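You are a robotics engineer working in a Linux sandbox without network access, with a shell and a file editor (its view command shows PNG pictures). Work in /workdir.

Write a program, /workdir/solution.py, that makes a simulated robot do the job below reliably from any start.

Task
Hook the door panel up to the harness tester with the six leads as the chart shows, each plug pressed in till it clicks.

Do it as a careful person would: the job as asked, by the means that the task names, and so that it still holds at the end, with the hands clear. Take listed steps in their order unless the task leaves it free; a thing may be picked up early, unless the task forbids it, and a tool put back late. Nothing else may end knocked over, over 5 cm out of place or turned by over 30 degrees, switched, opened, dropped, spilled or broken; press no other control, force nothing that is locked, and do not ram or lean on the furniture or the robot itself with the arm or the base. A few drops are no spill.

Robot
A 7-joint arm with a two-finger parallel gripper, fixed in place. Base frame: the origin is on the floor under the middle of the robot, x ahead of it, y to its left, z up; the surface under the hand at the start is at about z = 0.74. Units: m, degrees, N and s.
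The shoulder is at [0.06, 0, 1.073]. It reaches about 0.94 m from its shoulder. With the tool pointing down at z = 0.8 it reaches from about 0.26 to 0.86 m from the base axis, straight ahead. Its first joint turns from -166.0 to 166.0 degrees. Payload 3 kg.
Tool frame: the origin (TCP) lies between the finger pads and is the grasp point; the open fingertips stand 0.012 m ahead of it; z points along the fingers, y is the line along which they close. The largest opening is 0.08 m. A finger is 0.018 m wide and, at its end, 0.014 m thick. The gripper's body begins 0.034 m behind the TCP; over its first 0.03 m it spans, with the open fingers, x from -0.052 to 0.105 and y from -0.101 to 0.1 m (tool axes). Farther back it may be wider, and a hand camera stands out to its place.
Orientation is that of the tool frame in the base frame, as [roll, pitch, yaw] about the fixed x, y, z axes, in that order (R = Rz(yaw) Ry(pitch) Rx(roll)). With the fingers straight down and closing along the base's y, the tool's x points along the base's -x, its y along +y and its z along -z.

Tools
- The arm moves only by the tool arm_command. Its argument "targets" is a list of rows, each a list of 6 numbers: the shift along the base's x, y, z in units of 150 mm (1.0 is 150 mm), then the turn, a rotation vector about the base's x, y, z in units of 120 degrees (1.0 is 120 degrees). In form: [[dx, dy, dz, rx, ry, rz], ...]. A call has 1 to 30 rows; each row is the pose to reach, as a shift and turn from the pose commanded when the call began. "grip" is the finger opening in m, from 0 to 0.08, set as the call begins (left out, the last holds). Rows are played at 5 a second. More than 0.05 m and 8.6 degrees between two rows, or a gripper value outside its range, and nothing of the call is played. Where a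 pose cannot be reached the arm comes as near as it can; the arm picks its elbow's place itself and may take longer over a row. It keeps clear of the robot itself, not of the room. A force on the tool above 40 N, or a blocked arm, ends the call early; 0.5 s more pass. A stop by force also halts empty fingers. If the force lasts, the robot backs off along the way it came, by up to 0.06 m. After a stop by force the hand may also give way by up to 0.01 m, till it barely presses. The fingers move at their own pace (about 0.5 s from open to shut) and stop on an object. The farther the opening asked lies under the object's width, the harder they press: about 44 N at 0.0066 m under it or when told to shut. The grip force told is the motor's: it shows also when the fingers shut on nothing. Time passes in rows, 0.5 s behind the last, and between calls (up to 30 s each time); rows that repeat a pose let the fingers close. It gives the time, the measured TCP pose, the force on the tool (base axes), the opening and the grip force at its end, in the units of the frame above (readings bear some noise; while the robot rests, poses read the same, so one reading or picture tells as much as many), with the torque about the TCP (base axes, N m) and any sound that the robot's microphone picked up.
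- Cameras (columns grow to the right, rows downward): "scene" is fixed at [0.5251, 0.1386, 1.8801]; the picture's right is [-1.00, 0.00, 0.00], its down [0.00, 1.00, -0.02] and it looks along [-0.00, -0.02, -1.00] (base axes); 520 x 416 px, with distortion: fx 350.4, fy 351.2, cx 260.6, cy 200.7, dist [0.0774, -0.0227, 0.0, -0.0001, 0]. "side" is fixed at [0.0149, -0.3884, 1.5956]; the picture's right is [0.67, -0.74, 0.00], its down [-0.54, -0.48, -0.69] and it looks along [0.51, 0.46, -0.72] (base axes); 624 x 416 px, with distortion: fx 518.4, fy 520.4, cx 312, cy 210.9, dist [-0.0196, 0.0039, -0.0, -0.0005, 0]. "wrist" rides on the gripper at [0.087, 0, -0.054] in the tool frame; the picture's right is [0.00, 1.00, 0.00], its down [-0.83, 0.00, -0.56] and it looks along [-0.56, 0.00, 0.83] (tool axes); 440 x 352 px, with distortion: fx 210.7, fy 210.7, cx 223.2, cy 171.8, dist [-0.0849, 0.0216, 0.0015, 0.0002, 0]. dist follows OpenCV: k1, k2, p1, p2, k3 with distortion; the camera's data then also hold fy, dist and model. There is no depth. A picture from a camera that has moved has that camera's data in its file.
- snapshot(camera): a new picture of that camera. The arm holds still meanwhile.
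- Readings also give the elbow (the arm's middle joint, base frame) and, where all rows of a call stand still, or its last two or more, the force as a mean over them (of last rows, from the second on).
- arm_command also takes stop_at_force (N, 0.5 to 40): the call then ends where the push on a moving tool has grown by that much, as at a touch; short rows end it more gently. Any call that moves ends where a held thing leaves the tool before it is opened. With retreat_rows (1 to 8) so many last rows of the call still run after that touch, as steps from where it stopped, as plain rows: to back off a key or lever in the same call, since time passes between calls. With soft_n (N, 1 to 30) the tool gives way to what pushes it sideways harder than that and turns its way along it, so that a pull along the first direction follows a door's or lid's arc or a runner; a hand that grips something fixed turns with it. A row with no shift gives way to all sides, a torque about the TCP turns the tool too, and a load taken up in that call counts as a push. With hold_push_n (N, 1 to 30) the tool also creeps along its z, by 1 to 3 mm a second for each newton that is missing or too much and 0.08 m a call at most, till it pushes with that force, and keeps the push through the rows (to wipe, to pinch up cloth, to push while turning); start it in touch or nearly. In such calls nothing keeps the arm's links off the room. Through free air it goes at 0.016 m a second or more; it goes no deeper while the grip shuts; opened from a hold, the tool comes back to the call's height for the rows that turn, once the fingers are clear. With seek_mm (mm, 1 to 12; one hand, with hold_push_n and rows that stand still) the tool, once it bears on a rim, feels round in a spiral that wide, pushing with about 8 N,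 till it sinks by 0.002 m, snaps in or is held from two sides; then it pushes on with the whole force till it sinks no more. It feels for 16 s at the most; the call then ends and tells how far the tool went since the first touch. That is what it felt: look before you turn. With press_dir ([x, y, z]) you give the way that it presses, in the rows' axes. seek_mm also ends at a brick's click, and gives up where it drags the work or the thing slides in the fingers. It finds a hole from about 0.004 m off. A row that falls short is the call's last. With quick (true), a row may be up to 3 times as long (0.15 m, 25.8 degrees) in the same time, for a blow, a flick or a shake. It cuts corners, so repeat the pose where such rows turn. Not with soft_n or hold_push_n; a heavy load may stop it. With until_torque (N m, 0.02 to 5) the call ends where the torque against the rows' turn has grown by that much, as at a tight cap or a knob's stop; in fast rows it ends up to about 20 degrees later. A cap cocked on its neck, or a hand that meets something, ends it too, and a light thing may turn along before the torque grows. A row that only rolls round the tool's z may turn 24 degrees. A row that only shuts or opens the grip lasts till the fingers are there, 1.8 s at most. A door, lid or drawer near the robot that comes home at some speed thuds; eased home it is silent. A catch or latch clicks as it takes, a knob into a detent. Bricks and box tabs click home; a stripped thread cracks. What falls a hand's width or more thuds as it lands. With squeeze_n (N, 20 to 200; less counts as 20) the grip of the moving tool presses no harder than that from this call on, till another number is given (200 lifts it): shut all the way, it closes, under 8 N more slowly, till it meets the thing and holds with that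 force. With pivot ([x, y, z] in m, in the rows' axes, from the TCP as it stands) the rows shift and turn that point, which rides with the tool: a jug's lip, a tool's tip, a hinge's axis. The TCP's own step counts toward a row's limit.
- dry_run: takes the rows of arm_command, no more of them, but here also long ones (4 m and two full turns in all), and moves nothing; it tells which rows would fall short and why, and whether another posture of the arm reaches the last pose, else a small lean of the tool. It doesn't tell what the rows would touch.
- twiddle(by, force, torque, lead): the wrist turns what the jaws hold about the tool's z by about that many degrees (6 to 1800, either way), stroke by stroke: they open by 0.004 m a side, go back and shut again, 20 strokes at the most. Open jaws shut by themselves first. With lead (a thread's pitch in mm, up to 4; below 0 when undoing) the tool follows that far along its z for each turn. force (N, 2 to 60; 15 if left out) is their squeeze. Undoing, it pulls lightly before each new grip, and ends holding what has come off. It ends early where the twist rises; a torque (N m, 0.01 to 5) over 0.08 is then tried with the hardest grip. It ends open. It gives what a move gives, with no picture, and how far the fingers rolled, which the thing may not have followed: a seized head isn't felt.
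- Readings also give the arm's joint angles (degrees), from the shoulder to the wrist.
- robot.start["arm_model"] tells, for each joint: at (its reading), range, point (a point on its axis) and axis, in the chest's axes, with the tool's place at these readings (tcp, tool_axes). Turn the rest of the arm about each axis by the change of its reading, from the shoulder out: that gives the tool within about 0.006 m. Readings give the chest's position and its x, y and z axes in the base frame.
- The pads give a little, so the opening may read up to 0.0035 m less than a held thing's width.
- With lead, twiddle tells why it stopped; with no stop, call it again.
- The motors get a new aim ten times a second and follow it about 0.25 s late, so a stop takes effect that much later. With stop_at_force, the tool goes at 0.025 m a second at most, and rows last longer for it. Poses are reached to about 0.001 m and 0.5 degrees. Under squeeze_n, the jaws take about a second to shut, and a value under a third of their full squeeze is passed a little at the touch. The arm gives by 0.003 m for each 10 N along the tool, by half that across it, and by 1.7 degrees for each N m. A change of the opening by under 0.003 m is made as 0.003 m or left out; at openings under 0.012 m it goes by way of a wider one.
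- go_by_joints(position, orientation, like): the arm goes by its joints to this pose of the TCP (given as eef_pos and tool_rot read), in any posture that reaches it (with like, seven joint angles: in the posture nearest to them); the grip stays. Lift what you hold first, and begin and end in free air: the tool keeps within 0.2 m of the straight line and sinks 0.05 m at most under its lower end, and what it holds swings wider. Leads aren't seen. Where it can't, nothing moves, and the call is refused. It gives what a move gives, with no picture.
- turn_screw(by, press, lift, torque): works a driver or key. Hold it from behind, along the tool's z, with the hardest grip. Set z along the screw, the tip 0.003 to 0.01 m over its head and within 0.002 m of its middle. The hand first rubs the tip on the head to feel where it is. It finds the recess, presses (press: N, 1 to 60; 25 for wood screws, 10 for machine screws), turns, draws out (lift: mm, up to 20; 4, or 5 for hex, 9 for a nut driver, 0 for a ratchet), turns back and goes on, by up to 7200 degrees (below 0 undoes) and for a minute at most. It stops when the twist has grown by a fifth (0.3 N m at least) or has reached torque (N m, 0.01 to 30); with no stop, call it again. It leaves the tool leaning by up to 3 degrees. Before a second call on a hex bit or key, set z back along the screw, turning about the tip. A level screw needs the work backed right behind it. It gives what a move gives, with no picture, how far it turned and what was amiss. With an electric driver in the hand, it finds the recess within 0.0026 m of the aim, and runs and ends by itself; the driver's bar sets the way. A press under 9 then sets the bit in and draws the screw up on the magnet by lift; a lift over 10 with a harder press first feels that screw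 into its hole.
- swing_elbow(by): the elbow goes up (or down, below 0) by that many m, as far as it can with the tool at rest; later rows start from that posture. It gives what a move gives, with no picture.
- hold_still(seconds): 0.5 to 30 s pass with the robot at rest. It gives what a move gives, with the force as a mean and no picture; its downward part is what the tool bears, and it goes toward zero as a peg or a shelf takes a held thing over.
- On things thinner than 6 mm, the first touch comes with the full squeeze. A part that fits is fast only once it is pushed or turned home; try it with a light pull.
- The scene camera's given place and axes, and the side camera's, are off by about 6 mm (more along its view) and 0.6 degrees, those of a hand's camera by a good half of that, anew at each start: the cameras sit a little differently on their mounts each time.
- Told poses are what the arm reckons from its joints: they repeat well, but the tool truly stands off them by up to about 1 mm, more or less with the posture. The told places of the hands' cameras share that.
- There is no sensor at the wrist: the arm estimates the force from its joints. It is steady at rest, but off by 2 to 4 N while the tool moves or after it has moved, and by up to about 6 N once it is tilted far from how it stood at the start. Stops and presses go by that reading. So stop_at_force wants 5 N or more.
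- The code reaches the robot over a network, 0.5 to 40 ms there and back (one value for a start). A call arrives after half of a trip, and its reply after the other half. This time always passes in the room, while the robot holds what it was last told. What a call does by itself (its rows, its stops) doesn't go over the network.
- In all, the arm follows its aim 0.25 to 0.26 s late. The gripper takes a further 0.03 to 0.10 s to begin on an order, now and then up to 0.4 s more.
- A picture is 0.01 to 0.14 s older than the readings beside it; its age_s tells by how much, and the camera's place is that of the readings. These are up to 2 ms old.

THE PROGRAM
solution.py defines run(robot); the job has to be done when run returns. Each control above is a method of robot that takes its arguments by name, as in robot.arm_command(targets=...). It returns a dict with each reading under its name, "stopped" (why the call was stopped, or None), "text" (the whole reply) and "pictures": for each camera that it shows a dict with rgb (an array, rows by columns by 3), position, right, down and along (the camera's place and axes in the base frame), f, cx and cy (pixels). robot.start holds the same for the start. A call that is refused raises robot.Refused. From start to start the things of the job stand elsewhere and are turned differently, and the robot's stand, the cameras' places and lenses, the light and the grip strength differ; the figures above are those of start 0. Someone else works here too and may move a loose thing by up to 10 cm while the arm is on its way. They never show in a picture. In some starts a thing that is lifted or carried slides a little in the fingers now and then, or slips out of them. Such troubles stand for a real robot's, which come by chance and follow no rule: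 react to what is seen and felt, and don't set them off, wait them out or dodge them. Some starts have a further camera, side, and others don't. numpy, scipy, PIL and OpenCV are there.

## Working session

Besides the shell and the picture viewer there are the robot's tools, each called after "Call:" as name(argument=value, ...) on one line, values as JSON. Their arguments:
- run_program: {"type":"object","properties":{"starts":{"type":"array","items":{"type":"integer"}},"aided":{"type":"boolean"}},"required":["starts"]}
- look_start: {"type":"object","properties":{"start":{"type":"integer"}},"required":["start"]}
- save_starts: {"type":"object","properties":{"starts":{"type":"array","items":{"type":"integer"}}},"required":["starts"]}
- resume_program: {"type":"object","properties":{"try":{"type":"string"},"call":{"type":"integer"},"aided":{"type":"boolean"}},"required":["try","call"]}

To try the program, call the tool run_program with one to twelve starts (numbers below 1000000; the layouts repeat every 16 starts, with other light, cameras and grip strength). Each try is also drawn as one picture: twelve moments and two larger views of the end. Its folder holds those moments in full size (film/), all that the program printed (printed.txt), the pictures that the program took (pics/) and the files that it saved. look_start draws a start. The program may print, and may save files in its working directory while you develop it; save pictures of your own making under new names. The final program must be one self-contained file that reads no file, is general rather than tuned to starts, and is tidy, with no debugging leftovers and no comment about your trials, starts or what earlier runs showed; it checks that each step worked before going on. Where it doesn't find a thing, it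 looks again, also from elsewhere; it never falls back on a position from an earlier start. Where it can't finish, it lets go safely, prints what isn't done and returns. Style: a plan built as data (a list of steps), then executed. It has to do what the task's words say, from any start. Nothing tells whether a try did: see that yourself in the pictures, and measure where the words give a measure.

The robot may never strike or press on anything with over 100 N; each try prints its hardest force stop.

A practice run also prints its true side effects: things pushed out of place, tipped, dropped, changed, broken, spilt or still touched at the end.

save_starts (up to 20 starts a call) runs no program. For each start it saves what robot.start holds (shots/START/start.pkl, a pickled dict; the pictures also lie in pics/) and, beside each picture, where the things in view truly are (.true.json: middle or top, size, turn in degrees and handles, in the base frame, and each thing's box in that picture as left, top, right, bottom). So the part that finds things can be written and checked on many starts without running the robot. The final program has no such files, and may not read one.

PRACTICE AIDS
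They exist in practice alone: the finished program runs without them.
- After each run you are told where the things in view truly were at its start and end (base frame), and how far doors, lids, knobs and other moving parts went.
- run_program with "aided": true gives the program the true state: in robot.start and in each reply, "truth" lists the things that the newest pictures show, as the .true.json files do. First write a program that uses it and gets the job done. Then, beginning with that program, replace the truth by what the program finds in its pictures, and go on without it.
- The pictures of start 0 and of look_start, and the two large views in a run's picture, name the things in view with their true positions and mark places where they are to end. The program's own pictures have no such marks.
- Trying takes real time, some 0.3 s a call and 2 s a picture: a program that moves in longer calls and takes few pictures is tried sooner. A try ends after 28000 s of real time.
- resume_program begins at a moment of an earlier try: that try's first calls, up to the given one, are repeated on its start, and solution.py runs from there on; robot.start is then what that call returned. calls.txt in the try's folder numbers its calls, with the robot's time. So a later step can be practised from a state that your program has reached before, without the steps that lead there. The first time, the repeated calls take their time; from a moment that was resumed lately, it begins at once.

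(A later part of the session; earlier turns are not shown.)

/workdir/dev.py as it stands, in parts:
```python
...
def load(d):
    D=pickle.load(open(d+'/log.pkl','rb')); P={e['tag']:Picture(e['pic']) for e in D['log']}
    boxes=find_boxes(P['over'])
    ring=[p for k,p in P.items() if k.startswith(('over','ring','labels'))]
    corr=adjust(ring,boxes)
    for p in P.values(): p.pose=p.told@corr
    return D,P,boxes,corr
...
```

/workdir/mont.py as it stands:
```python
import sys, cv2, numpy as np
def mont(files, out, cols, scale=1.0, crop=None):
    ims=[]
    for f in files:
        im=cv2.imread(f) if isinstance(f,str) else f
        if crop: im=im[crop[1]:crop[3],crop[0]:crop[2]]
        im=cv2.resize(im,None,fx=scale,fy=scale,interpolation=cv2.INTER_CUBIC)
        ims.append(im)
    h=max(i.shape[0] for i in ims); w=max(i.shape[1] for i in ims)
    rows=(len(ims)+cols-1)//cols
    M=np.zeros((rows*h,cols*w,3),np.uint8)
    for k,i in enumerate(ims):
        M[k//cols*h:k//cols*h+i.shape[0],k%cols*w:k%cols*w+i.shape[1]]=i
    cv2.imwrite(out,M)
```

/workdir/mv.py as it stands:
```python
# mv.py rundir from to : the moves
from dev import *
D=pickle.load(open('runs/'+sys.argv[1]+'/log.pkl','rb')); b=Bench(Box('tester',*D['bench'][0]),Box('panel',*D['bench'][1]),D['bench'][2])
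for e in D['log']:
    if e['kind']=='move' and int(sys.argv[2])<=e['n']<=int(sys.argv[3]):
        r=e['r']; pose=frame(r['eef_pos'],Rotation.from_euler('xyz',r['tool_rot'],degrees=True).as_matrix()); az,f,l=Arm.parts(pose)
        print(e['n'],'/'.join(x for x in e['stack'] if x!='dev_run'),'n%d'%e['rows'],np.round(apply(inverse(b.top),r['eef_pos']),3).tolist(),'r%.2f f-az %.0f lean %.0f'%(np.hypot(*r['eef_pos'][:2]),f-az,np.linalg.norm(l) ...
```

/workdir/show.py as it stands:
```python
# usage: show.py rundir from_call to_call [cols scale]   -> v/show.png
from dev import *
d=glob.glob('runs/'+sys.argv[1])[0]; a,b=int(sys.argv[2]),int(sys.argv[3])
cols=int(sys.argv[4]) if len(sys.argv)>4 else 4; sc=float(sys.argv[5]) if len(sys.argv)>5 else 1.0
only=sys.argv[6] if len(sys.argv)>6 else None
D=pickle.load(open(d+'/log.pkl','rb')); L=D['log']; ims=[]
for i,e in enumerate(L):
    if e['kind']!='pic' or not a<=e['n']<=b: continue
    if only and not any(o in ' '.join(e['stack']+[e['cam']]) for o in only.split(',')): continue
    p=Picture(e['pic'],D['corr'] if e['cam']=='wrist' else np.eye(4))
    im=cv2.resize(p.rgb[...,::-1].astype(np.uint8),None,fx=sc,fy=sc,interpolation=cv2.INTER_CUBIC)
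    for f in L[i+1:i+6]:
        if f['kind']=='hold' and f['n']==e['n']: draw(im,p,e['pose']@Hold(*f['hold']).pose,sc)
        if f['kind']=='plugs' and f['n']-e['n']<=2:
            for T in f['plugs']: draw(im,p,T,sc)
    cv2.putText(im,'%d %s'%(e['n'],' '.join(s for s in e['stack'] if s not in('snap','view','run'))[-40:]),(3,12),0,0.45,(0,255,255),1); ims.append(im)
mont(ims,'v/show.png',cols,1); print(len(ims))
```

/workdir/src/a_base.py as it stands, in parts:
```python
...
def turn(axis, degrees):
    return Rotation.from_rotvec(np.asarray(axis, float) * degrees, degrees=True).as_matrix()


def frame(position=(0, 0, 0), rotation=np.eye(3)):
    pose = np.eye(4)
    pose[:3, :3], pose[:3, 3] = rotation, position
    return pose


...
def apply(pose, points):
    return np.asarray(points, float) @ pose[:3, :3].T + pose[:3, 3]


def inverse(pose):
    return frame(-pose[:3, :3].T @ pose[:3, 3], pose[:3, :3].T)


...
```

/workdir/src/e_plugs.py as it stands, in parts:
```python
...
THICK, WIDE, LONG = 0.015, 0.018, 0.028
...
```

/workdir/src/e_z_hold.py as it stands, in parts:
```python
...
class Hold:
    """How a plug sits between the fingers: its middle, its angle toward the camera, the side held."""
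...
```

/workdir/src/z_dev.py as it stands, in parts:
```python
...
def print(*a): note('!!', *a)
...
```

```bash
cd /workdir && python mv.py 017_start22 315 349 | cut -c1-220; echo; python mv.py 017_start24 405 432 | cut -c1-220
```

```text
315 carry n22 [-0.028, 0.012, 0.115] r0.50 f-az 178 lean 18 o17.5 F [2, 0, 1] q [10, 21, 43, 131, -15, 52, -162]  
316 press_home n2 [-0.028, 0.011, 0.115] r0.50 f-az 178 lean 17 o17.3 F [1, 0, 1] q [10, 21, 43, 132, -15, 52, -162]  
318 press_home n3 [-0.028, 0.011, 0.09] r0.50 f-az 178 lean 18 o17.3 F [1, -1, 0] q [11, 25, 40, 131, -18, 50, -160]  
319 press_home/touch n1 [-0.028, 0.011, 0.071] r0.50 f-az 178 lean 18 o17.3 F [2, 0, 0] q [13, 28, 39, 130, -21, 49, -159]  
320 press_home n5 [-0.026, 0.014, 0.063] r0.50 f-az 179 lean 23 o17.3 F [0, -2, 4] q [12, 32, 39, 126, -20, 54, -161] stopped in row 5: it sank and bears again, or is held from two sides; the c 
321 press_home/rock n5 [-0.026, 0.014, 0.062] r0.50 f-az 179 lean 24 o17.3 F [-3, -7, 28] q [12, 32, 39, 125, -20, 55, -161]  
322 press_home/rock n5 [-0.027, 0.014, 0.063] r0.50 f-az 179 lean 21 o17.3 F [-1, -4, 25] q [12, 31, 39, 127, -20, 51, -161]  
323 press_home/rock n5 [-0.027, 0.014, 0.063] r0.50 f-az 179 lean 17 o17.3 F [1, -1, 26] q [11, 29, 39, 130, -22, 46, -160]  
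324 press_home/rock n5 [-0.027, 0.014, 0.061] r0.50 f-az 179 lean 20 o17.3 F [-2, -6, 28] q [12, 31, 39, 128, -21, 50, -160]  
325 press_home/rock n5 [-0.027, 0.014, 0.06] r0.50 f-az 179 lean 23 o17.3 F [-5, -10, 31] q [13, 33, 38, 125, -20, 54, -160]  
326 press_home/rock n5 [-0.027, 0.014, 0.06] r0.50 f-az 179 lean 25 o17.3 F [-9, -12, 30] q [13, 34, 38, 124, -20, 57, -161]  
327 press_home/rock n5 [-0.027, 0.014, 0.059] r0.50 f-az 179 lean 26 o17.3 F [-12, -16, 27] q [13, 34, 38, 123, -20, 58, -161]  
328 press_home/rock n5 [-0.027, 0.014, 0.06] r0.50 f-az 179 lean 26 o17.3 F [-8, -12, 28] q [13, 34, 38, 124, -20, 57, -161]  
329 press_home/rock n5 [-0.027, 0.014, 0.06] r0.50 f-az 179 lean 24 o17.3 F [-4, -8, 27] q [13, 33, 39, 125, -20, 55, -160]  
330 press_home/ease n2 [-0.027, 0.014, 0.06] r0.50 f-az 179 lean 23 o17.3 F [0, -2, 4] q [12, 33, 39, 125, -20, 54, -160]  
331 press_home n7 [-0.027, 0.011, 0.114] r0.50 f-az 178 lean 18 o17.3 F [1, -1, -1] q [8, 22, 44, 131, -16, 53, -162]  
333 press_home/aim/carry n24 [-0.028, -0.008, 0.154] r0.48 f-az 20 lean 25 o17.3 F [1, 2, 1] q [10, 2, 54, 154, 70, 0, -75]  
334 press_home/aim/carry n5 [-0.028, -0.01, 0.112] r0.48 f-az -2 lean 25 o17.3 F [0, 2, 0] q [113, 19, -45, 144, 115, 2, -87]  
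336 press_home n3 [-0.03, -0.012, 0.088] r0.48 f-az -2 lean 22 o17.3 F [0, 2, 1] q [108, 22, -38, 144, 107, 4, -79]  
337 press_home/sweep/touch n2 [-0.022, -0.007, 0.07] r0.48 f-az -1 lean 21 o17.3 F [0, 1, 1] q [107, 26, -39, 142, 110, 6, -82]  
338 press_home/sweep/touch n16 [-0.029, -0.012, 0.069] r0.48 f-az -2 lean 22 o17.3 F [0, 0, 1] q [108, 26, -39, 142, 113, 7, -84]  
339 press_home/touch n1 [-0.028, -0.013, 0.07] r0.48 f-az -2 lean 22 o17.3 F [0, 1, 0] q [108, 26, -39, 142, 113, 7, -84]  
340 press_home n5 [-0.028, -0.014, 0.058] r0.48 f-az -2 lean 25 o17.3 F [1, 2, 4] q [113, 31, -44, 142, 127, 11, -94] stopped in row 5: it sank and bears again, or is held from two sides; the c 
341 press_home/rock n5 [-0.028, -0.014, 0.058] r0.48 f-az -2 lean 25 o17.3 F [1, 1, 28] q [114, 31, -45, 142, 128, 11, -95]  
342 press_home/rock n5 [-0.028, -0.012, 0.057] r0.48 f-az -2 lean 22 o17.3 F [-2, -2, 27] q [109, 29, -40, 141, 119, 9, -88]  snap
343 let_go n1 [-0.028, -0.012, 0.057] r0.48 f-az -2 lean 22 o29.3 F [0, 0, 0] q [109, 29, -40, 141, 119, 9, -88]  
344 let_go n10 [-0.028, -0.027, 0.252] r0.46 f-az -2 lean 22 o29.3 F [0, 0, 0] q [-41, 4, 102, 130, 162, -31, -152]  
345 park/travel n9 [-0.028, -0.027, 0.269] r0.46 f-az -2 lean 22 o29.3 F [0, 1, -1] q [-62, 5, 122, 129, 164, -33, -154]  
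346 recover/let_go n1 [-0.028, -0.027, 0.269] r0.46 f-az -2 lean 22 o41.3 F [0, 1, 0] q [-62, 5, 122, 129, 164, -33, -154]  
347 park/travel n9 [-0.028, -0.028, 0.271] r0.46 f-az -2 lean 23 o41.3 F [-1, 0, -1] q [-67, 5, 128, 129, 163, -33, -153]  
348 recover/let_go n1 [-0.028, -0.028, 0.272] r0.46 f-az -2 lean 23 o53.2 F [-1, 0, -1] q [-67, 5, 128, 129, 163, -33, -153]  
349 park/travel n10 [-0.028, -0.028, 0.275] r0.46 f-az -2 lean 23 o53.2 F [1, 0, -1] q [-67, 6, 128, 129, 162, -33, -152]  

405 locate/look_at/travel n19 [0.308, 0.079, 0.152] r0.60 f-az -6 lean 15 o79.9 F [-1, 0, 0] q [52, 14, -27, 138, 13, 15, 0]  
407 locate/look_at/travel n7 [0.428, 0.01, 0.153] r0.61 f-az 7 lean 15 o79.9 F [0, 2, 2] q [34, 14, -23, 138, 21, 16, -22]  
409 pick/travel n19 [0.342, 0.094, 0.062] r0.63 f-az 90 lean 30 o27.2 F [0, 2, 0] q [46, 35, -20, 116, -29, 40, -56]  
411 pick/come_round n1 [0.355, 0.09, 0.039] r0.63 f-az 92 lean 30 o27.2 F [0, 2, 0] q [44, 38, -20, 116, -30, 37, -56]  
412 pick/come_round/touch n1 [0.367, 0.084, 0.017] r0.63 f-az 93 lean 30 o27.2 F [1, -1, 1] q [43, 41, -20, 115, -30, 34, -56]  
413 pick n1 [0.367, 0.084, 0.019] r0.63 f-az 93 lean 30 o17.5 F [0, 0, 2] q [43, 40, -20, 115, -30, 34, -56]  
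414 pick n3 [0.366, 0.084, 0.078] r0.63 f-az 93 lean 30 o17.5 F [2, 1, -2] q [43, 32, -20, 118, -31, 39, -59]  
416 stand_up/carry n27 [0.221, 0.1, 0.1] r0.59 f-az -74 lean 0 o17.5 F [-2, -1, 0] q [60, 24, -26, 128, 20, 32, 64]  
417 stand_up/touch n1 [0.212, 0.099, 0.068] r0.59 f-az -76 lean 0 o17.5 F [0, 1, 1] q [59, 28, -23, 128, 23, 28, 63]  
418 stand_up n16 [0.188, 0.099, 0.092] r0.59 f-az -77 lean 0 o17.6 F [3, -4, 0] q [63, 24, -25, 129, 19, 30, 68]  
419 stand_up n4 [0.2, 0.1, 0.132] r0.59 f-az -76 lean 0 o17.5 F [-1, 1, 0] q [63, 19, -28, 129, 15, 35, 69]  
421 carry n22 [0.028, -0.012, 0.113] r0.46 f-az -5 lean 20 o17.5 F [0, 1, 1] q [75, 8, -30, 156, -63, -4, 65]  
422 press_home n2 [0.028, -0.012, 0.114] r0.46 f-az -5 lean 20 o17.3 F [-1, 0, 1] q [74, 8, -30, 156, -62, -4, 64]  
424 press_home n3 [0.028, -0.013, 0.089] r0.46 f-az -4 lean 20 o17.3 F [-2, 1, -1] q [103, 24, -59, 152, -72, -18, 80]  
425 press_home/touch n1 [0.028, -0.012, 0.071] r0.46 f-az -5 lean 21 o17.3 F [-1, 0, 1] q [105, 31, -59, 152, -64, -25, 76]  
426 press_home n5 [0.028, -0.013, 0.057] r0.46 f-az -5 lean 23 o17.3 F [0, -1, 1] q [108, 38, -60, 154, -53, -33, 71] stopped in row 5: it sank and bears again, or is held from two sides; the c snap
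427 let_go n1 [0.028, -0.013, 0.057] r0.46 f-az -5 lean 23 o29.2 F [-1, -1, 1] q [108, 38, -60, 154, -53, -33, 71]  
428 let_go n10 [0.028, -0.028, 0.149] r0.45 f-az -5 lean 23 o29.2 F [-2, 0, -2] q [162, 5, -117, 162, -58, -5, 61]  
429 inspect/look_at/travel n11 [0.028, -0.028, 0.15] r0.45 f-az -5 lean 23 o79.9 F [-1, 0, 0] q [165, 5, -120, 162, -58, -5, 60]  
430 recover/let_go n1 [0.028, -0.028, 0.15] r0.45 f-az -5 lean 23 o79.9 F [-1, -1, 0] q [165, 5, -120, 162, -58, -5, 60]  
431 recover/let_go n7 [0.028, -0.028, 0.15] r0.45 f-az -5 lean 23 o79.9 F [-1, 0, 0] q [165, 5, -120, 162, -58, -5, 60]  
432 inspect/look_at/travel n11 [0.028, -0.028, 0.15] r0.45 f-az -5 lean 23 o79.9 F [-1, 0, 0] q [165, 5, -120, 162, -58, -5, 60]  
```

```bash
cd /workdir && sed -n '/== red tester/,/== green panel/p' runs/017_start19/notes.txt | cut -c1-150 | head -40; echo; head -24 runs/017_start27/notes.txt | cut -c1-170
```

```text
== red tester 2 call 172 t 336 q [24, 20, 34, 103, -7, 77, -163]
   call 175 dev_run/park/untwist F [1, -2, -1]   []
  grasp@179 plug [-0.372, -0.073, 0.007] r 0.60 head 177 pitch 0 xup 1.00 | ang 60 w1 lean 30 open 27 of 1 err []
  hold@186 [1.0, 0.0, 14.1] 56 w1 guess [1.0, 12.0] 60 match 0.34 KEPT 
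  hold@192 [-7.4, 0.3, 16.2] 16 w1 guess [-6.0, 17.0] 12 match 0.33 used 
  hold@195 [-8.2, 0.5, 17.1] 16 w1 guess [-7.0, 16.0] 16 match 0.36 used 
   call 198 dev_run/press_home F [2, 1, 0] stopped in row 5: it sank and bears again, or is held from two sides;   [13.2, 7.6, -14.5]
   call 199 dev_run/press_home/rock F [8, 7, 20]   []
   call 200 dev_run/press_home/rock F [7, 8, 28]   []
   call 201 dev_run/press_home/rock F [12, 14, 27]   []
   call 202 dev_run/press_home/rock F [4, 8, 29]   []
   call 203 dev_run/press_home/rock F [3, 6, 28]   []
   call 204 dev_run/press_home/rock F [2, 3, 29]   []
   call 205 dev_run/press_home/rock F [3, 5, 28]   []
   call 206 dev_run/press_home/rock F [2, 4, 28]   []
   call 207 dev_run/press_home/rock F [3, 8, 28]   []
   call 208 dev_run/press_home/ease F [6, 10, 12]   []
!! red lead into tester socket 2: the arm fell short
   call 212 recover/put_down/touch F [1, 0, -1] stopped in row 1: the force on the tool changed by as much as was aske  []
  put down at [-0.38, -0.02] call 212
== red tester 2 call 214 t 433 q [56, 13, 18, 118, 36, 41, 92]
  grasp@222 plug [-0.329, 0.004, 0.013] r 0.65 head -94 pitch 3 xup 0.41 | ang 60 w0 lean 35 open 26 of 1 err []
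  hold@229 [0.2, 0.0, 13.3] 61 w1 guess [-0.0, 13.0] 60 match 0.35 KEPT 
  hold@234 [-8.1, 0.2, 14.8] 19 w1 guess [-6.0, 17.0] 12 match 0.33 used 
  hold@237 [-9.2, 0.5, 16.0] 19 w1 guess [-8.0, 15.0] 19 match 0.37 used 
   call 240 dev_run/press_home F [0, -1, 0] stopped in row 5: it sank and bears again, or is held from two sides;   [2.0, 3.5, -10.3]
   call 241 dev_run/press_home/rock F [-7, -9, 28]   []
   call 242 dev_run/press_home/rock F [-2, -7, 27]   []
   call 243 dev_run/press_home/rock F [1, -1, 24]   []
   call 244 dev_run/press_home/rock F [-3, -7, 28]   []
   call 245 dev_run/press_home/rock F [-4, -11, 28]   []
   call 246 dev_run/press_home/rock F [-8, -12, 28]   []
   call 247 dev_run/press_home/rock F [-10, -15, 27]   []
   call 248 dev_run/press_home/rock F [-5, -8, 27]   []
   call 249 dev_run/press_home/rock F [0, -4, 26]   []
   call 250 dev_run/press_home/ease F [3, 1, 11]   []
  hold@252 [-12.0, 0.6, 12.0] 16 w1 guess [-9.0, 16.0] 19 match 0.36 used 
   call 257 dev_run/press_home F [-1, -2, 0] stopped in row 5: it sank and bears again, or is held from two sides;   [1.6, 1.5, -5.5]
   call 258 dev_run/press_home/rock F [-6, -11, 28]   []
   call 259 dev_run/press_home/rock F [-3, -8, 27]   []

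{'yellow': [0.24, -0.04], 'blue': [0.3, 0.2], 'orange': [0.29, 0.04], 'red': [-0.33, -0.01], 'white': [-0.28, 0.24], 'green': [-0.3, 0.08]}
== white panel 5 call 22 t 42 q [78, 50, 0, 48, 3, 97, 12]
  grasp@26 plug [-0.27, 0.226, 0.007] r 0.85 head 17 pitch 0 xup 1.00 | ang 90 w1 lean 12 open 29 of 2 err []
  hold@33 [1.1, -0.2, 14.7] 86 w1 guess [5.0, 13.0] 90 match 0.42 KEPT 
  hold@38 [-8.6, 0.1, 19.7] 26 w1 guess [-3.0, 23.0] 12 match 0.40 used 
  hold@43 [-12.7, -0.0, 19.5] 10 w1 guess [-12.0, 21.0] 12 match 0.42 used 
  hold@49 [-10.8, 0.5, 18.7] 8 w1 guess [-13.0, 19.0] 10 match 0.35 used 
   call 52 dev_run/press_home F [0, -1, 1] stopped in row 5: the held thing left the tool; the commanded pose is   [-5.2, -6.9, -9.0]
   call 53 dev_run/press_home/rock F [0, -1, 1] stopped in row 5: the force on the tool passed its limit at 40 N (the   []
   call 54 dev_run/press_home/rock F [-10, -7, 27]   []
   call 55 dev_run/press_home/rock F [-12, -7, 26]   []
   call 56 dev_run/press_home/rock F [-6, -6, 28]   []
   call 57 dev_run/press_home/rock F [-4, -5, 28]   []
   call 58 dev_run/press_home/rock F [-4, -2, 30]   []
   call 59 dev_run/press_home/rock F [-1, 1, 30]   []
   call 60 dev_run/press_home/rock F [-4, -1, 29]   []
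   call 61 dev_run/press_home/rock F [-4, -3, 27]   []
   call 62 dev_run/press_home/ease F [0, 0, 12]   []
!! white lead into panel socket 5: the fingers stand at 0.0000 m: the plug is askew or has slipped out
== white panel 5 call 65 t 133 q [35, 2, 0, 129, 2, 41, -12]
  grasp@81 plug [0.309, -0.077, 0.014] r 0.66 head -37 pitch -15 xup 0.23 | ang 40 w0 lean 35 open 26 of 1 err []
  hold@88 [4.4, 0.2, 6.4] 43 w0 guess [3.0, 8.0] 40 match 0.49 KEPT 
  hold@93 [-2.4, 0.1, 11.6] 13 w0 guess [-2.0, 10.0] 12 match 0.40 used 
   call 94 dev_run/lay_tail F [-4, 6, -15]   []
```

```bash
cd /workdir && sed -n '25,40p' runs/017_start27/notes.txt | cut -c1-170; python mv.py 017_start27 44 53 | cut -c1-200;  python mv.py 017_start27 94 112 | cut -c1-200; python show.py 017_start27 43 125 4 0.8
```

```text
!! white lead into panel socket 5: the arm fell short
   call 95 recover/put_down/lay_tail F [0, 0, 1] stopped in row 13: the held thing left the tool; the commanded pose is thud, thud []
!! while putting the lead down: the arm stopped: stopped in row 13: the held thing left the tool; the commanded pose is now the measured one
== white panel 5 call 96 t 182 q [49, -8, -20, 92, -5, 92, 36]
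  grasp@104 plug [0.225, -0.032, 0.032] r 0.66 head -99 pitch -23 xup 0.64 | ang 40 w1 lean 32 open 31 of 2 err []
   call 107 dev_run/pick/come_round F [13, 1, 22]   []
!! white lead into panel socket 5: the arm fell short
   call 108 dev_run/recover/ease F [12, 2, 13]   []
== white panel 5 call 110 t 206 q [24, 43, -9, 65, 11, 105, -35]
!! the panel has been shifted by 0.108 m
!! the panel has been shifted by 0.003 m
!! the panel has been shifted by 0.108 m
!! the panel has been shifted by 0.006 m
!! the panel has been shifted by 0.106 m
  grasp@130 plug [0.327, -0.077, 0.03] r 0.67 head -133 pitch 3 xup 0.85 | ang 70 w1 lean 30 open 29 of 2 err []
   call 131 dev_run/pick/travel F [6, -4, 28]  snap []
44 lay_tail n30 [0.181, -0.084, 0.565] r0.59 f-az 54 lean 7 o17.3 F [0, -1, 0] q [24, -6, -3, 92, 6, 90, -53]  
45 lay_tail n6 [0.329, -0.146, 0.565] r0.62 f-az 39 lean 10 o17.3 F [0, -1, 0] q [15, -2, -10, 89, 6, 86, -40]  
46 lay_tail n30 [0.112, -0.037, 0.174] r0.60 f-az 16 lean 10 o17.3 F [0, -1, 1] q [34, 11, -3, 134, 6, 26, -19]  
47 lay_tail n5 [0.082, -0.022, 0.121] r0.61 f-az 13 lean 10 o17.3 F [0, 0, 1] q [36, 18, -1, 133, 6, 19, -15]  
48 press_home n2 [0.083, -0.022, 0.121] r0.61 f-az 13 lean 10 o16.7 F [0, 0, 2] q [36, 18, -1, 133, 6, 19, -15]  
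50 press_home n3 [0.083, -0.019, 0.096] r0.61 f-az 13 lean 8 o16.7 F [0, 0, 1] q [36, 22, -1, 131, 6, 19, -14]  
51 press_home/touch n1 [0.083, -0.02, 0.078] r0.61 f-az 13 lean 8 o16.7 F [1, 0, 1] q [36, 25, -1, 130, 6, 16, -15]  
52 press_home n5 [0.084, -0.029, 0.066] r0.60 f-az 11 lean 9 o0.0 F [0, -1, 1] q [35, 26, 0, 132, 6, 14, -14] stopped in row 5: the held thing left the tool; the commanded pose is now t 
53 press_home/rock n5 [0.084, -0.029, 0.047] r0.60 f-az 11 lean 9 o0.0 F [0, -1, 1] q [35, 28, 0, 131, 6, 12, -14] stopped in row 5: the force on the tool passed its limit at 40 N (the readi 
94 lay_tail n15 [0.28, -0.093, 0.387] r0.63 f-az -57 lean 13 o14.6 F [-4, 6, -15] q [38, -1, -22, 112, -13, 63, 67]  
95 recover/put_down/lay_tail n30 [0.148, -0.086, 0.576] r0.57 f-az -30 lean 5 o0.0 F [0, 0, 1] q [49, -8, -20, 92, -5, 92, 36] stopped in row 13: the held thing left the tool; the commanded pose is no
96 recover/let_go n1 [0.148, -0.086, 0.576] r0.57 f-az -30 lean 5 o27.0 F [-1, 0, 1] q [49, -8, -20, 92, -5, 92, 36]  
97 locate/look_at/travel n16 [0.155, -0.007, 0.155] r0.65 f-az -42 lean 15 o79.9 F [0, 1, 0] q [44, 28, -20, 107, 22, 60, 28]  
99 locate/look_at/travel n7 [0.212, -0.133, 0.155] r0.56 f-az -32 lean 15 o79.9 F [0, 0, -1] q [39, 16, -24, 126, 17, 54, 20]  
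101 locate/look_at/travel n7 [0.303, -0.079, 0.169] r0.66 f-az -33 lean 15 o79.9 F [0, 0, 0] q [34, 29, -26, 104, 22, 65, 18]  
103 locate/look_at/travel n7 [0.257, 0.05, 0.168] r0.74 f-az -42 lean 15 o79.9 F [0, 0, 0] q [36, 43, -22, 80, 26, 73, 29]  
105 pick/travel n16 [0.243, -0.004, 0.078] r0.69 f-az 35 lean 32 o31.1 F [0, 0, -1] q [26, 54, -10, 71, 12, 88, -40]  
107 pick/come_round n1 [0.237, -0.012, 0.07] r0.68 f-az 32 lean 30 o30.8 F [13, 1, 22] q [27, 51, -10, 78, 13, 82, -38]  
108 recover/ease n2 [0.235, -0.014, 0.072] r0.68 f-az 32 lean 31 o31.1 F [12, 2, 13] q [27, 51, -10, 78, 13, 82, -39]  
109 recover/let_go n1 [0.234, -0.014, 0.074] r0.68 f-az 32 lean 30 o42.7 F [-1, 0, 3] q [27, 50, -10, 79, 13, 82, -38]  
110 recover/let_go n10 [0.245, -0.004, 0.249] r0.69 f-az 32 lean 32 o42.9 F [0, 0, 0] q [24, 43, -9, 65, 11, 105, -35]  
111 locate/look_at/travel n12 [0.239, 0.051, 0.183] r0.73 f-az 78 lean 15 o79.9 F [1, 0, 1] q [33, 34, -8, 91, -12, 60, -67]  
25
```

View /workdir/v/show.png

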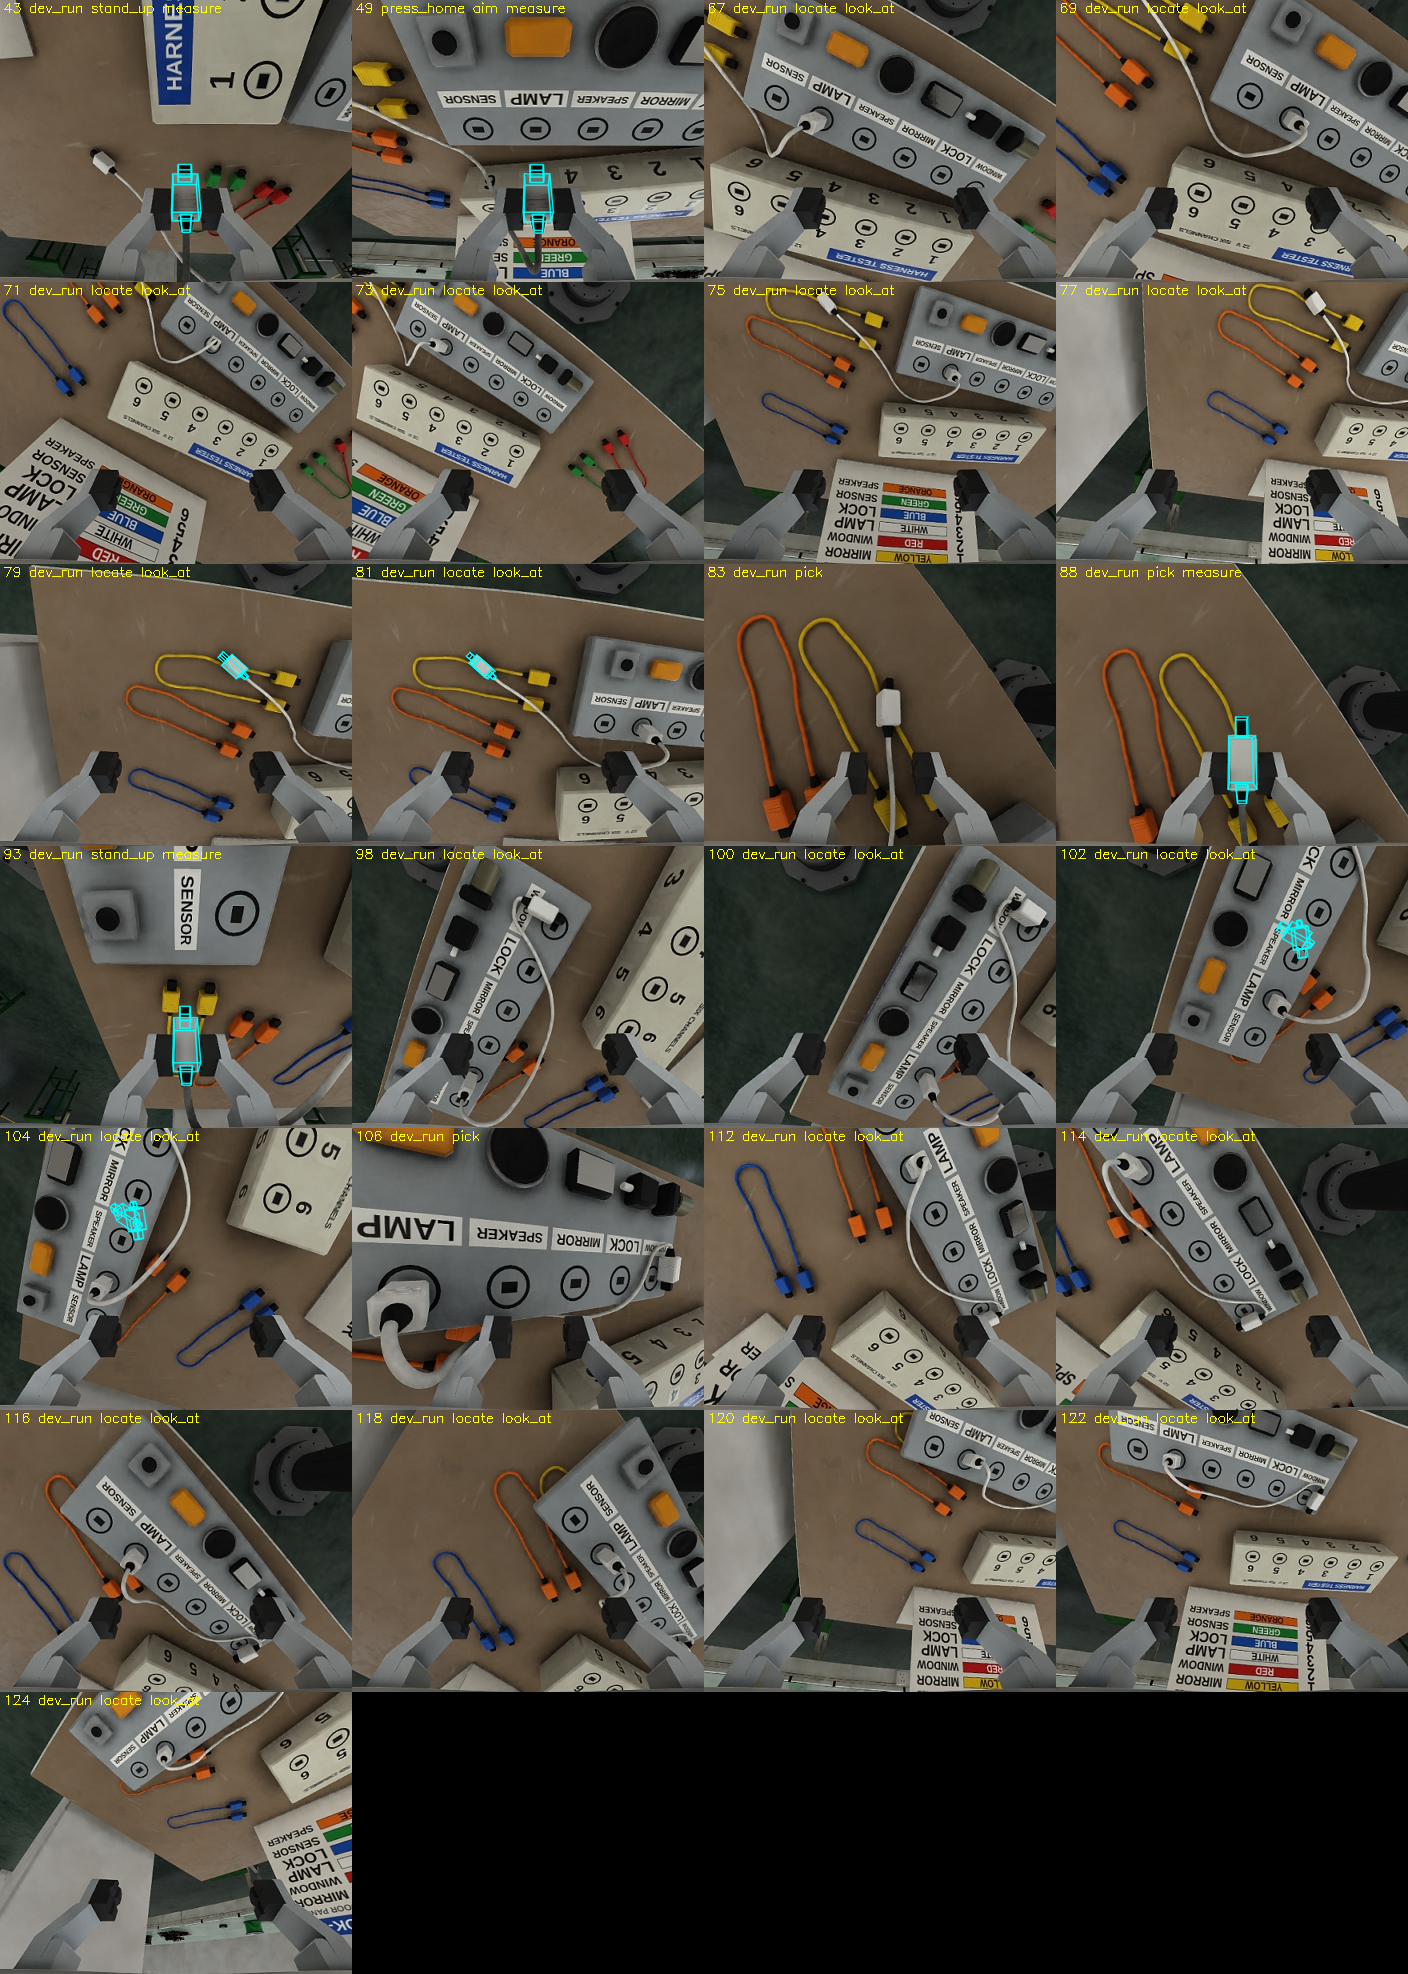

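```bash
cd /workdir && for s in 17 18 20 21 24; do echo "--- $s"; grep -v "press_home/rock\|/ease" runs/017_start$s/notes.txt | grep -B7 "stand at 0.0000" | sed -E 's/dev_run\///; s/stopped in row [0-9]+: //; s/; the commanded pose is//; s/, or is held from two sides;//' | cut -c1-135 | tail -8; done
```

```text
--- 17
  grasp@141 plug [-0.263, -0.06, 0.007] r 0.62 head -6 pitch 0 xup 1.00 | ang 60 w1 lean 30 open 27 of 2 err []
  hold@148 [-0.4, 0.1, 12.7] 56 w1 guess [1.0, 12.0] 60 match 0.33 KEPT 
  hold@153 [-8.5, 0.3, 14.3] 18 w1 guess [-6.0, 17.0] 12 match 0.33 used 
  hold@157 [-8.6, 0.3, 14.2] 19 w1 guess [-9.0, 14.0] 18 match 0.33 used 
   call 160 press_home F [0, -1, 1] it sank and bears again   [1.6, -1.4, -5.6]
  hold@172 [-13.2, 0.1, 10.2] 25 w1 guess [-9.0, 14.0] 19 match 0.36 used 
   call 177 press_home F [0, 0, 3] the force on the tool passed its limit at 40 N (the   [3.0, -1.7, -4.0]
!! red lead into panel socket 1: the fingers stand at 0.0000 m: the plug is askew or has slipped out
--- 18
== green panel 6 call 260 t 544 q [56, 16, 0, 105, 3, 76, 11]
  grasp@264 plug [-0.263, 0.018, 0.009] r 0.56 head -61 pitch 0 xup 0.00 | ang 80 w0 lean 16 open 26 of 2 err []
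  hold@271 [0.3, 1.0, 16.4] 75 w1 guess [3.0, 13.0] 80 match 0.29 KEPT 
  hold@276 [-11.5, 0.5, 21.2] 24 w1 guess [-4.0, 22.0] 12 match 0.37 used 
  hold@281 [-16.6, 0.5, 21.3] 6 w1 guess [-15.0, 22.0] 12 match 0.33 used 
  hold@287 [-15.7, 0.6, 21.2] 7 w1 guess [-17.0, 21.0] 6 match 0.30 used 
   call 290 press_home F [-1, 1, 2] the held thing left the tool   [0.8, -5.1, -3.7]
!! green lead into panel socket 6: the fingers stand at 0.0000 m: the plug is askew or has slipped out
--- 20
!! green lead into panel socket 6: something was in the way
== green panel 6 call 233 t 448 q [82, 57, 12, 40, -6, 123, 6]
  grasp@237 plug [-0.22, -0.066, 0.007] r 0.62 head -59 pitch 0 xup 1.00 | ang 90 w1 lean 12 open 29 of 2 err []
  hold@244 [-1.0, 0.2, 16.8] 86 w1 guess [5.0, 13.0] 90 match 0.32 used 
  hold@249 [-12.0, 0.5, 19.1] 24 w1 guess [-5.0, 21.0] 12 match 0.36 used 
  hold@254 [-16.1, 0.6, 18.7] 5 w1 guess [-15.0, 20.0] 12 match 0.36 used 
   call 259 press_home F [0, 0, -1] the held thing left the tool   []
!! green lead into panel socket 6: the fingers stand at 0.0000 m: the plug is askew or has slipped out
--- 21
  grasp@53 plug [0.303, -0.074, 0.009] r 0.56 head -35 pitch 0 xup 0.00 | ang 70 w0 lean 23 open 26 of 1 err []
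   call 57 pick/come_round/touch F [1, 2, 1] the force on the tool changed by as much as was aske  []
  hold@60 [-0.0, -0.1, 19.0] 67 w0 guess [1.0, 15.0] 70 match 0.37 KEPT 
  hold@65 [-11.4, 0.5, 21.7] 22 w0 guess [-6.0, 21.0] 12 match 0.40 used 
  hold@70 [-15.4, 0.2, 20.8] 8 w0 guess [-15.0, 23.0] 12 match 0.45 used 
  hold@73 [-14.3, 0.2, 20.4] 7 w0 guess [-15.0, 21.0] 8 match 0.35 used 
   call 76 press_home F [0, 1, 2] it sank and bears again   [-2.9, 1.7, -9.0]
!! white lead into tester socket 3: the fingers stand at 0.0000 m: the plug is askew or has slipped out
--- 24
  hold@39 [-8.1, 0.2, 13.2] 19 w1 guess [-6.0, 17.0] 12 match 0.39 used 
  hold@45 [-10.1, -0.3, 15.2] 25 w1 guess [-8.0, 13.0] 19 match 0.31 used 
   call 48 press_home F [-2, -1, 3] the force on the tool passed its limit at 40 N (the   [0.5, 0.2, -2.7]
  hold@60 [-8.9, 0.7, 3.8] 5 w1 guess [-10.0, 15.0] 25 match 0.32 used 
   call 62 press_home/sweep/touch F [-4, -1, 10]   []
   call 63 press_home/sweep/touch F [0, -1, 0] the force on the tool changed by as much as was aske  []
   call 65 press_home F [0, 1, 2] it sank and bears again   [2.7, -1.0, -13.2]
!! white lead into panel socket 5: the fingers stand at 0.0000 m: the plug is askew or has slipped out
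```

```bash
cd /workdir && for s in 17 19 20 25; do echo "--- $s"; grep -v "press_home/rock\|/ease" runs/017_start$s/notes.txt | grep -B6 "has turned in" | sed -E 's/dev_run\///; s/stopped in row [0-9]+: //; s/; the commanded pose is//; s/, or is held from two sides;//' | cut -c1-125; done; grep -h "passed its limit" runs/017_start{17,18,19,21,22,24}/notes.txt | cut -c1-140
```

```text
--- 17
   call 243 press_home F [1, 0, 2] it sank and bears again   [0.1, -0.6, -5.5]
== red tester 2 call 247 t 479 q [-17, -4, -4, 143, -14, 24, 33]
  grasp@251 plug [-0.342, -0.026, 0.013] r 0.70 head -47 pitch 30 xup 0.87 | ang 90 w1 lean 30 open 27 of 1 err []
  hold@258 [6.8, -0.1, 10.0] 86 w0 guess [2.0, 9.0] 90 match 0.25 KEPT 
  hold@263 [7.4, 0.3, 8.7] 84 w0 guess [-4.0, 16.0] 12 match 0.24 KEPT 
  hold@266 [9.1, 0.2, 7.5] 84 w0 guess [-4.0, 16.0] 12 match 0.27 used 
!! red lead into tester socket 2: the plug has turned in the fingers
--- 19
== yellow panel 3 call 557 t 1082 q [25, 17, 33, 113, -19, 43, 30]
   call 559 park/untwist F [0, -1, 0]   []
  grasp@563 plug [-0.379, 0.091, 0.007] r 0.75 head -158 pitch 0 xup 1.00 | ang 60 w1 lean 30 open 27 of 1 err []
  hold@570 [2.1, -0.1, 10.3] 57 w0 guess [1.0, 12.0] 60 match 0.35 KEPT 
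  hold@575 [-4.9, 0.6, 12.8] 15 w0 guess [-6.0, 17.0] 12 match 0.34 used 
  hold@579 [-5.8, 0.4, 12.6] 17 w0 guess [-5.0, 13.0] 15 match 0.37 used 
!! yellow lead into panel socket 3: the plug has turned in the fingers
--
   call 616 park/untwist F [0, 0, 1]   []
  grasp@620 plug [0.263, 0.04, 0.007] r 0.68 head -87 pitch 0 xup 1.00 | ang 90 w1 lean 12 open 29 of 2 err []
   call 624 pick/come_round/touch F [2, 0, 2] the force on the tool changed by as much as was aske  []
  hold@630 [10.3, 0.1, 11.9] 93 w0 guess [5.0, 13.0] 90 match 0.27 used 
  hold@635 [9.5, 0.0, 11.1] 99 w0 guess [-1.0, 27.0] 12 match 0.24 KEPT 
  hold@639 [9.9, 0.2, 11.1] 100 w0 guess [-1.0, 27.0] 12 match 0.29 used 
!! orange lead into tester socket 6: the plug has turned in the fingers
--- 20
  grasp@55 plug [0.305, -0.008, 0.01] r 0.58 head 22 pitch -11 xup 0.98 | ang 70 w1 lean 10 open 27 of 1 err []
  hold@62 [11.0, 0.6, 9.6] 63 w1 guess [4.0, 9.0] 70 match 0.41 used 
  hold@68 [-0.3, 0.1, 14.4] 8 w1 guess [-1.0, 19.0] 12 match 0.35 used 
  hold@71 [5.5, 0.0, 10.4] 4 w1 guess [-0.0, 14.0] 8 match 0.35 used 
   call 74 press_home F [-1, 0, 0] it sank and bears again   [-3.1, -2.2, -5.9]
  hold@76 [1.8, -0.0, 18.3] 71 w1 guess [6.0, 10.0] 4 match 0.30 used 
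!! white lead into tester socket 3: the plug has turned in the fingers
--- 25
== orange panel 4 call 343 t 701 q [29, -24, -37, 157, -32, 24, 22]
   call 345 park/untwist F [-1, 0, 1]   []
  grasp@349 plug [0.345, 0.071, 0.007] r 0.54 head -25 pitch 0 xup 1.00 | ang 60 w1 lean 30 open 27 of 1 err []
  hold@356 [0.5, 0.1, 12.0] 57 w1 guess [1.0, 12.0] 60 match 0.34 KEPT 
  hold@361 [-8.2, -0.5, 14.6] 17 w1 guess [-6.0, 17.0] 12 match 0.36 used 
  hold@364 [-7.6, 0.4, 15.0] 22 w1 guess [-8.0, 15.0] 17 match 0.33 used 
!! orange lead into panel socket 4: the plug has turned in the fingers
   call 167 dev_run/press_home/rock F [-2, 2, 5] stopped in row 5: the force on the tool passed its limit at 40 N (the   []
   call 177 dev_run/press_home F [0, 0, 3] stopped in row 5: the force on the tool passed its limit at 40 N (the   [3.0, -1.7, -4.0]
   call 178 dev_run/press_home/rock F [1, 0, 4] stopped in row 4: the force on the tool passed its limit at 40 N (the   []
   call 179 dev_run/press_home/rock F [3, -1, 1] stopped in row 4: the force on the tool passed its limit at 40 N (the   []
   call 182 dev_run/press_home/rock F [2, -1, 2] stopped in row 5: the force on the tool passed its limit at 40 N (the   []
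   call 183 dev_run/press_home/rock F [0, 0, 1] stopped in row 5: the force on the tool passed its limit at 40 N (the   []
   call 184 dev_run/press_home/rock F [1, 2, 2] stopped in row 3: the force on the tool passed its limit at 40 N (the   []
   call 177 recover/put_down/touch F [0, -1, 2] stopped in row 1: the force on the tool passed its limit at 40 N (the   []
   call 520 dev_run/press_home F [2, -1, 1] stopped in row 5: the force on the tool passed its limit at 40 N (the  snap [1.3, -0.9, -9.3]
   call 82 dev_run/press_home/rock F [-2, 0, 2] stopped in row 5: the force on the tool passed its limit at 40 N (the   []
   call 92 dev_run/press_home/rock F [-1, 0, 3] stopped in row 4: the force on the tool passed its limit at 40 N (the   []
   call 48 dev_run/press_home F [-2, -1, 3] stopped in row 5: the force on the tool passed its limit at 40 N (the   [0.5, 0.2, -2.7]
   call 49 dev_run/press_home/rock F [1, 3, 0] stopped in row 5: the force on the tool passed its limit at 40 N (the   []
   call 54 dev_run/press_home/rock F [0, 0, 2] stopped in row 2: the force on the tool passed its limit at 66 N (the   []
   call 55 dev_run/press_home/rock F [-1, 0, 0] stopped in row 4: the force on the tool passed its limit at 41 N (the   []
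   call 140 pick/come_round/touch F [-1, 0, 0] stopped in row 1: the force on the tool passed its limit at 40 N (the   []
```

```bash
cd /workdir && cat > t_press.py <<'EOF'
from dev import *
def overlap(h):
    f=(THICK if h.wide else WIDE)/2-0.001
    x,z=np.meshgrid(np.arange(-0.0085,0.009,0.001),np.arange(-0.0085,0.012,0.001))
    p=apply(inverse(frame(h.middle,turn(Y,h.angle))),np.stack([x,0*x,z],-1))
    return int(((abs(p[...,0])<f)&(abs(p[...,2])<0.013)).sum())
rows=[]
for d in sorted(glob.glob('runs/%s*'%sys.argv[1])):
    if d.endswith('27'): continue
    L=pickle.load(open(d+'/log.pkl','rb'))['log']
    for i,e in enumerate(L):
        if e['kind']=='state': tag=e['tag']; places=e['places']
        if e['kind']=='hold': h=Hold(*e['hold'])
        if e['kind']=='move' and 'seek_mm' in e['kw']:
            seq=[e]
            for f in L[i+1:]:
                if f['kind']=='move' and f['stack'][-1]=='rock': seq.append(f)
                else: break
            r=e['r']; pose=frame(r['eef_pos'],Rotation.from_euler('xyz',r['tool_rot'],degrees=True).as_matrix())
            depth=(places[tag[1]=='panel'][2]-apply(pose,h.tip)[2])*1000
            click='snap' in str(seq[-1]['r'].get('heard'))
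            rows.append((overlap(h),len(seq)-1 if click else -1,depth,d[-2:],e['n'],tag[0][0]+tag[1][0].upper()+str(tag[2]+1),h,seq[-1]['r']['opening'],r.get('the tool went since the first touch',[0,0,0])))
rows.sort(key=lambda r:r[0]); A=np.array([r[:3] for r in rows])
for lo,hi in ((0,30),(30,50),(50,70),(70,90),(90,120),(120,400)):
    m=(A[:,0]>=lo)&(A[:,0]<hi); print(lo,hi,'n',m.sum(),'direct',(A[m,1]==0).sum(),'rocks',np.bincount(A[m&(A[:,1]>0),1].astype(int),minlength=10)[1:],'fail',(A[m,1]<0).sum())
for r in rows:
    if r[1]<0: print(r[3],r[4],r[5],'ov',r[0],np.round(r[6].middle[[0,2]]*1000),round(r[6].angle),'w%d'%r[6].wide,'depth %.1f'%r[2],'open %.1f'%(r[7]*1000),np.round(np.array(r[8])*1000,1))
print('depth before rock',np.round(np.sort(A[A[:,1]>0,2]),1))
EOF
python t_press.py 017
```

```text
0 30 n 21 direct 9 rocks [2 1 1 0 0 0 0 0 0] fail 8
30 50 n 35 direct 14 rocks [ 1 11  2  0  0  0  0  0  0] fail 7
50 70 n 40 direct 23 rocks [2 6 2 0 0 0 0 0 0] fail 7
70 90 n 32 direct 26 rocks [1 1 1 0 0 0 0 0 0] fail 3
90 120 n 12 direct 10 rocks [1 0 0 0 0 0 0 0 0] fail 1
120 400 n 19 direct 10 rocks [0 2 0 1 0 2 0 0 0] fail 4
18 290 gP6 ov 0 [-16.  21.] 7 w1 depth 4.7 open 0.0 [ 0.8 -5.1 -3.7]
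19 316 rT2 ov 6 [-14.  21.] 11 w0 depth 21.8 open 3.0 [  0.7  -3.5 -25.6]
23 47 wP5 ov 6 [-11.  21.] 17 w1 depth 3.0 open 17.2 [ 0.1 -1.  -1. ]
21 76 wT3 ov 7 [-14.  20.] 7 w0 depth 9.0 open 0.0 [-2.9  1.7 -9. ]
19 390 rT2 ov 10 [-14.  12.] 14 w1 depth 6.4 open 16.7 [ 1.6  1.2 -5. ]
17 177 rP1 ov 16 [-13.  10.] 25 w1 depth 6.3 open 0.0 [ 3.  -1.7 -4. ]
24 48 wP5 ov 23 [-10.  15.] 25 w1 depth 5.3 open 16.7 [ 0.5  0.2 -2.7]
19 257 rT2 ov 24 [-12.  12.] 16 w1 depth 6.8 open 16.7 [ 1.6  1.5 -5.5]
22 256 gT5 ov 32 [-9. 16.] 19 w1 depth -0.2 open 17.3 [ 4.9 -5.8 -3.2]
19 373 rT2 ov 33 [-10.  15.] 16 w1 depth 6.3 open 17.1 [ 0.9  1.4 -6.7]
19 240 rT2 ov 35 [-9. 16.] 19 w1 depth 5.5 open 17.1 [  2.    3.5 -10.3]
19 198 rT2 ov 42 [-8. 17.] 16 w1 depth 8.8 open 17.1 [ 13.2   7.6 -14.5]
19 356 rT2 ov 45 [-8. 17.] 16 w1 depth 6.4 open 17.1 [  0.5   1.3 -10. ]
19 547 yT1 ov 48 [-8. 16.] 20 w1 depth 1.0 open 17.1 [-6.   0.8 -4.3]
25 184 rT2 ov 49 [-8. 15.] 18 w1 depth 6.3 open 17.2 [ 1.  -1.6 -5. ]
16 265 gP6 ov 50 [-7. 18.] 16 w1 depth 6.6 open 17.2 [ 2.1  0.2 -5.7]
17 160 rP1 ov 54 [-9. 14.] 19 w1 depth 7.0 open 16.9 [ 1.6 -1.4 -5.6]
18 146 bT4 ov 58 [-9. 13.] 17 w1 depth 6.5 open 17.2 [ 0.7  0.1 -4.6]
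26 190 rP1 ov 62 [-8. 14.] 16 w1 depth 6.3 open 17.0 [ 1.7 -0.2 -5.5]
22 320 yP3 ov 65 [-7. 15.] 18 w1 depth 5.9 open 17.3 [ 2.   0.3 -4.8]
18 163 bT4 ov 66 [-9. 11.] 18 w1 depth 5.8 open 17.2 [ 1.3  0.4 -4.6]
18 129 bT4 ov 68 [-7. 14.] 16 w1 depth 6.9 open 17.2 [ 1.4  1.1 -5.5]
26 148 bT4 ov 79 [ 2. 17.] -20 w1 depth 12.4 open 17.0 [ 5.  -0.3 -8.2]
19 445 rT2 ov 84 [-8. 13.] 24 w0 depth 7.3 open 14.4 [ 1.  -0.8 -6.1]
19 428 rT2 ov 87 [-8. 13.] 24 w0 depth 6.2 open 14.4 [ -1.   -1.2 -10.6]
18 460 oP4 ov 91 [-6. 13.] 13 w1 depth -0.7 open 17.2 [-1.5 -5.4 -3.4]
17 292 rT2 ov 124 [-6. 12.] 22 w0 depth -0.3 open 14.1 [ 5.4  0.5 -3. ]
24 65 wP5 ov 136 [-9.  4.] 5 w1 depth 11.0 open 0.0 [  2.7  -1.  -13.2]
20 74 wT3 ov 149 [ 6. 10.] 4 w1 depth 1.6 open 17.2 [-3.1 -2.2 -5.9]
22 80 wT3 ov 226 [0. 8.] 7 w1 depth -0.7 open 17.3 [-1.3 -4.3 -5.1]
depth before rock [3.5 4.1 5.5 5.6 5.7 6.3 6.4 6.4 6.6 6.7 6.7 6.7 6.7 6.8 6.8 6.9 7.3 7.4 7.5 7.7 7.9 7.9 8.  8.1 8.2 8.4 8.5 8.5 8.7 8.7 8.8 8.9 9.  9.2 9.4 9.5 9.7]
```

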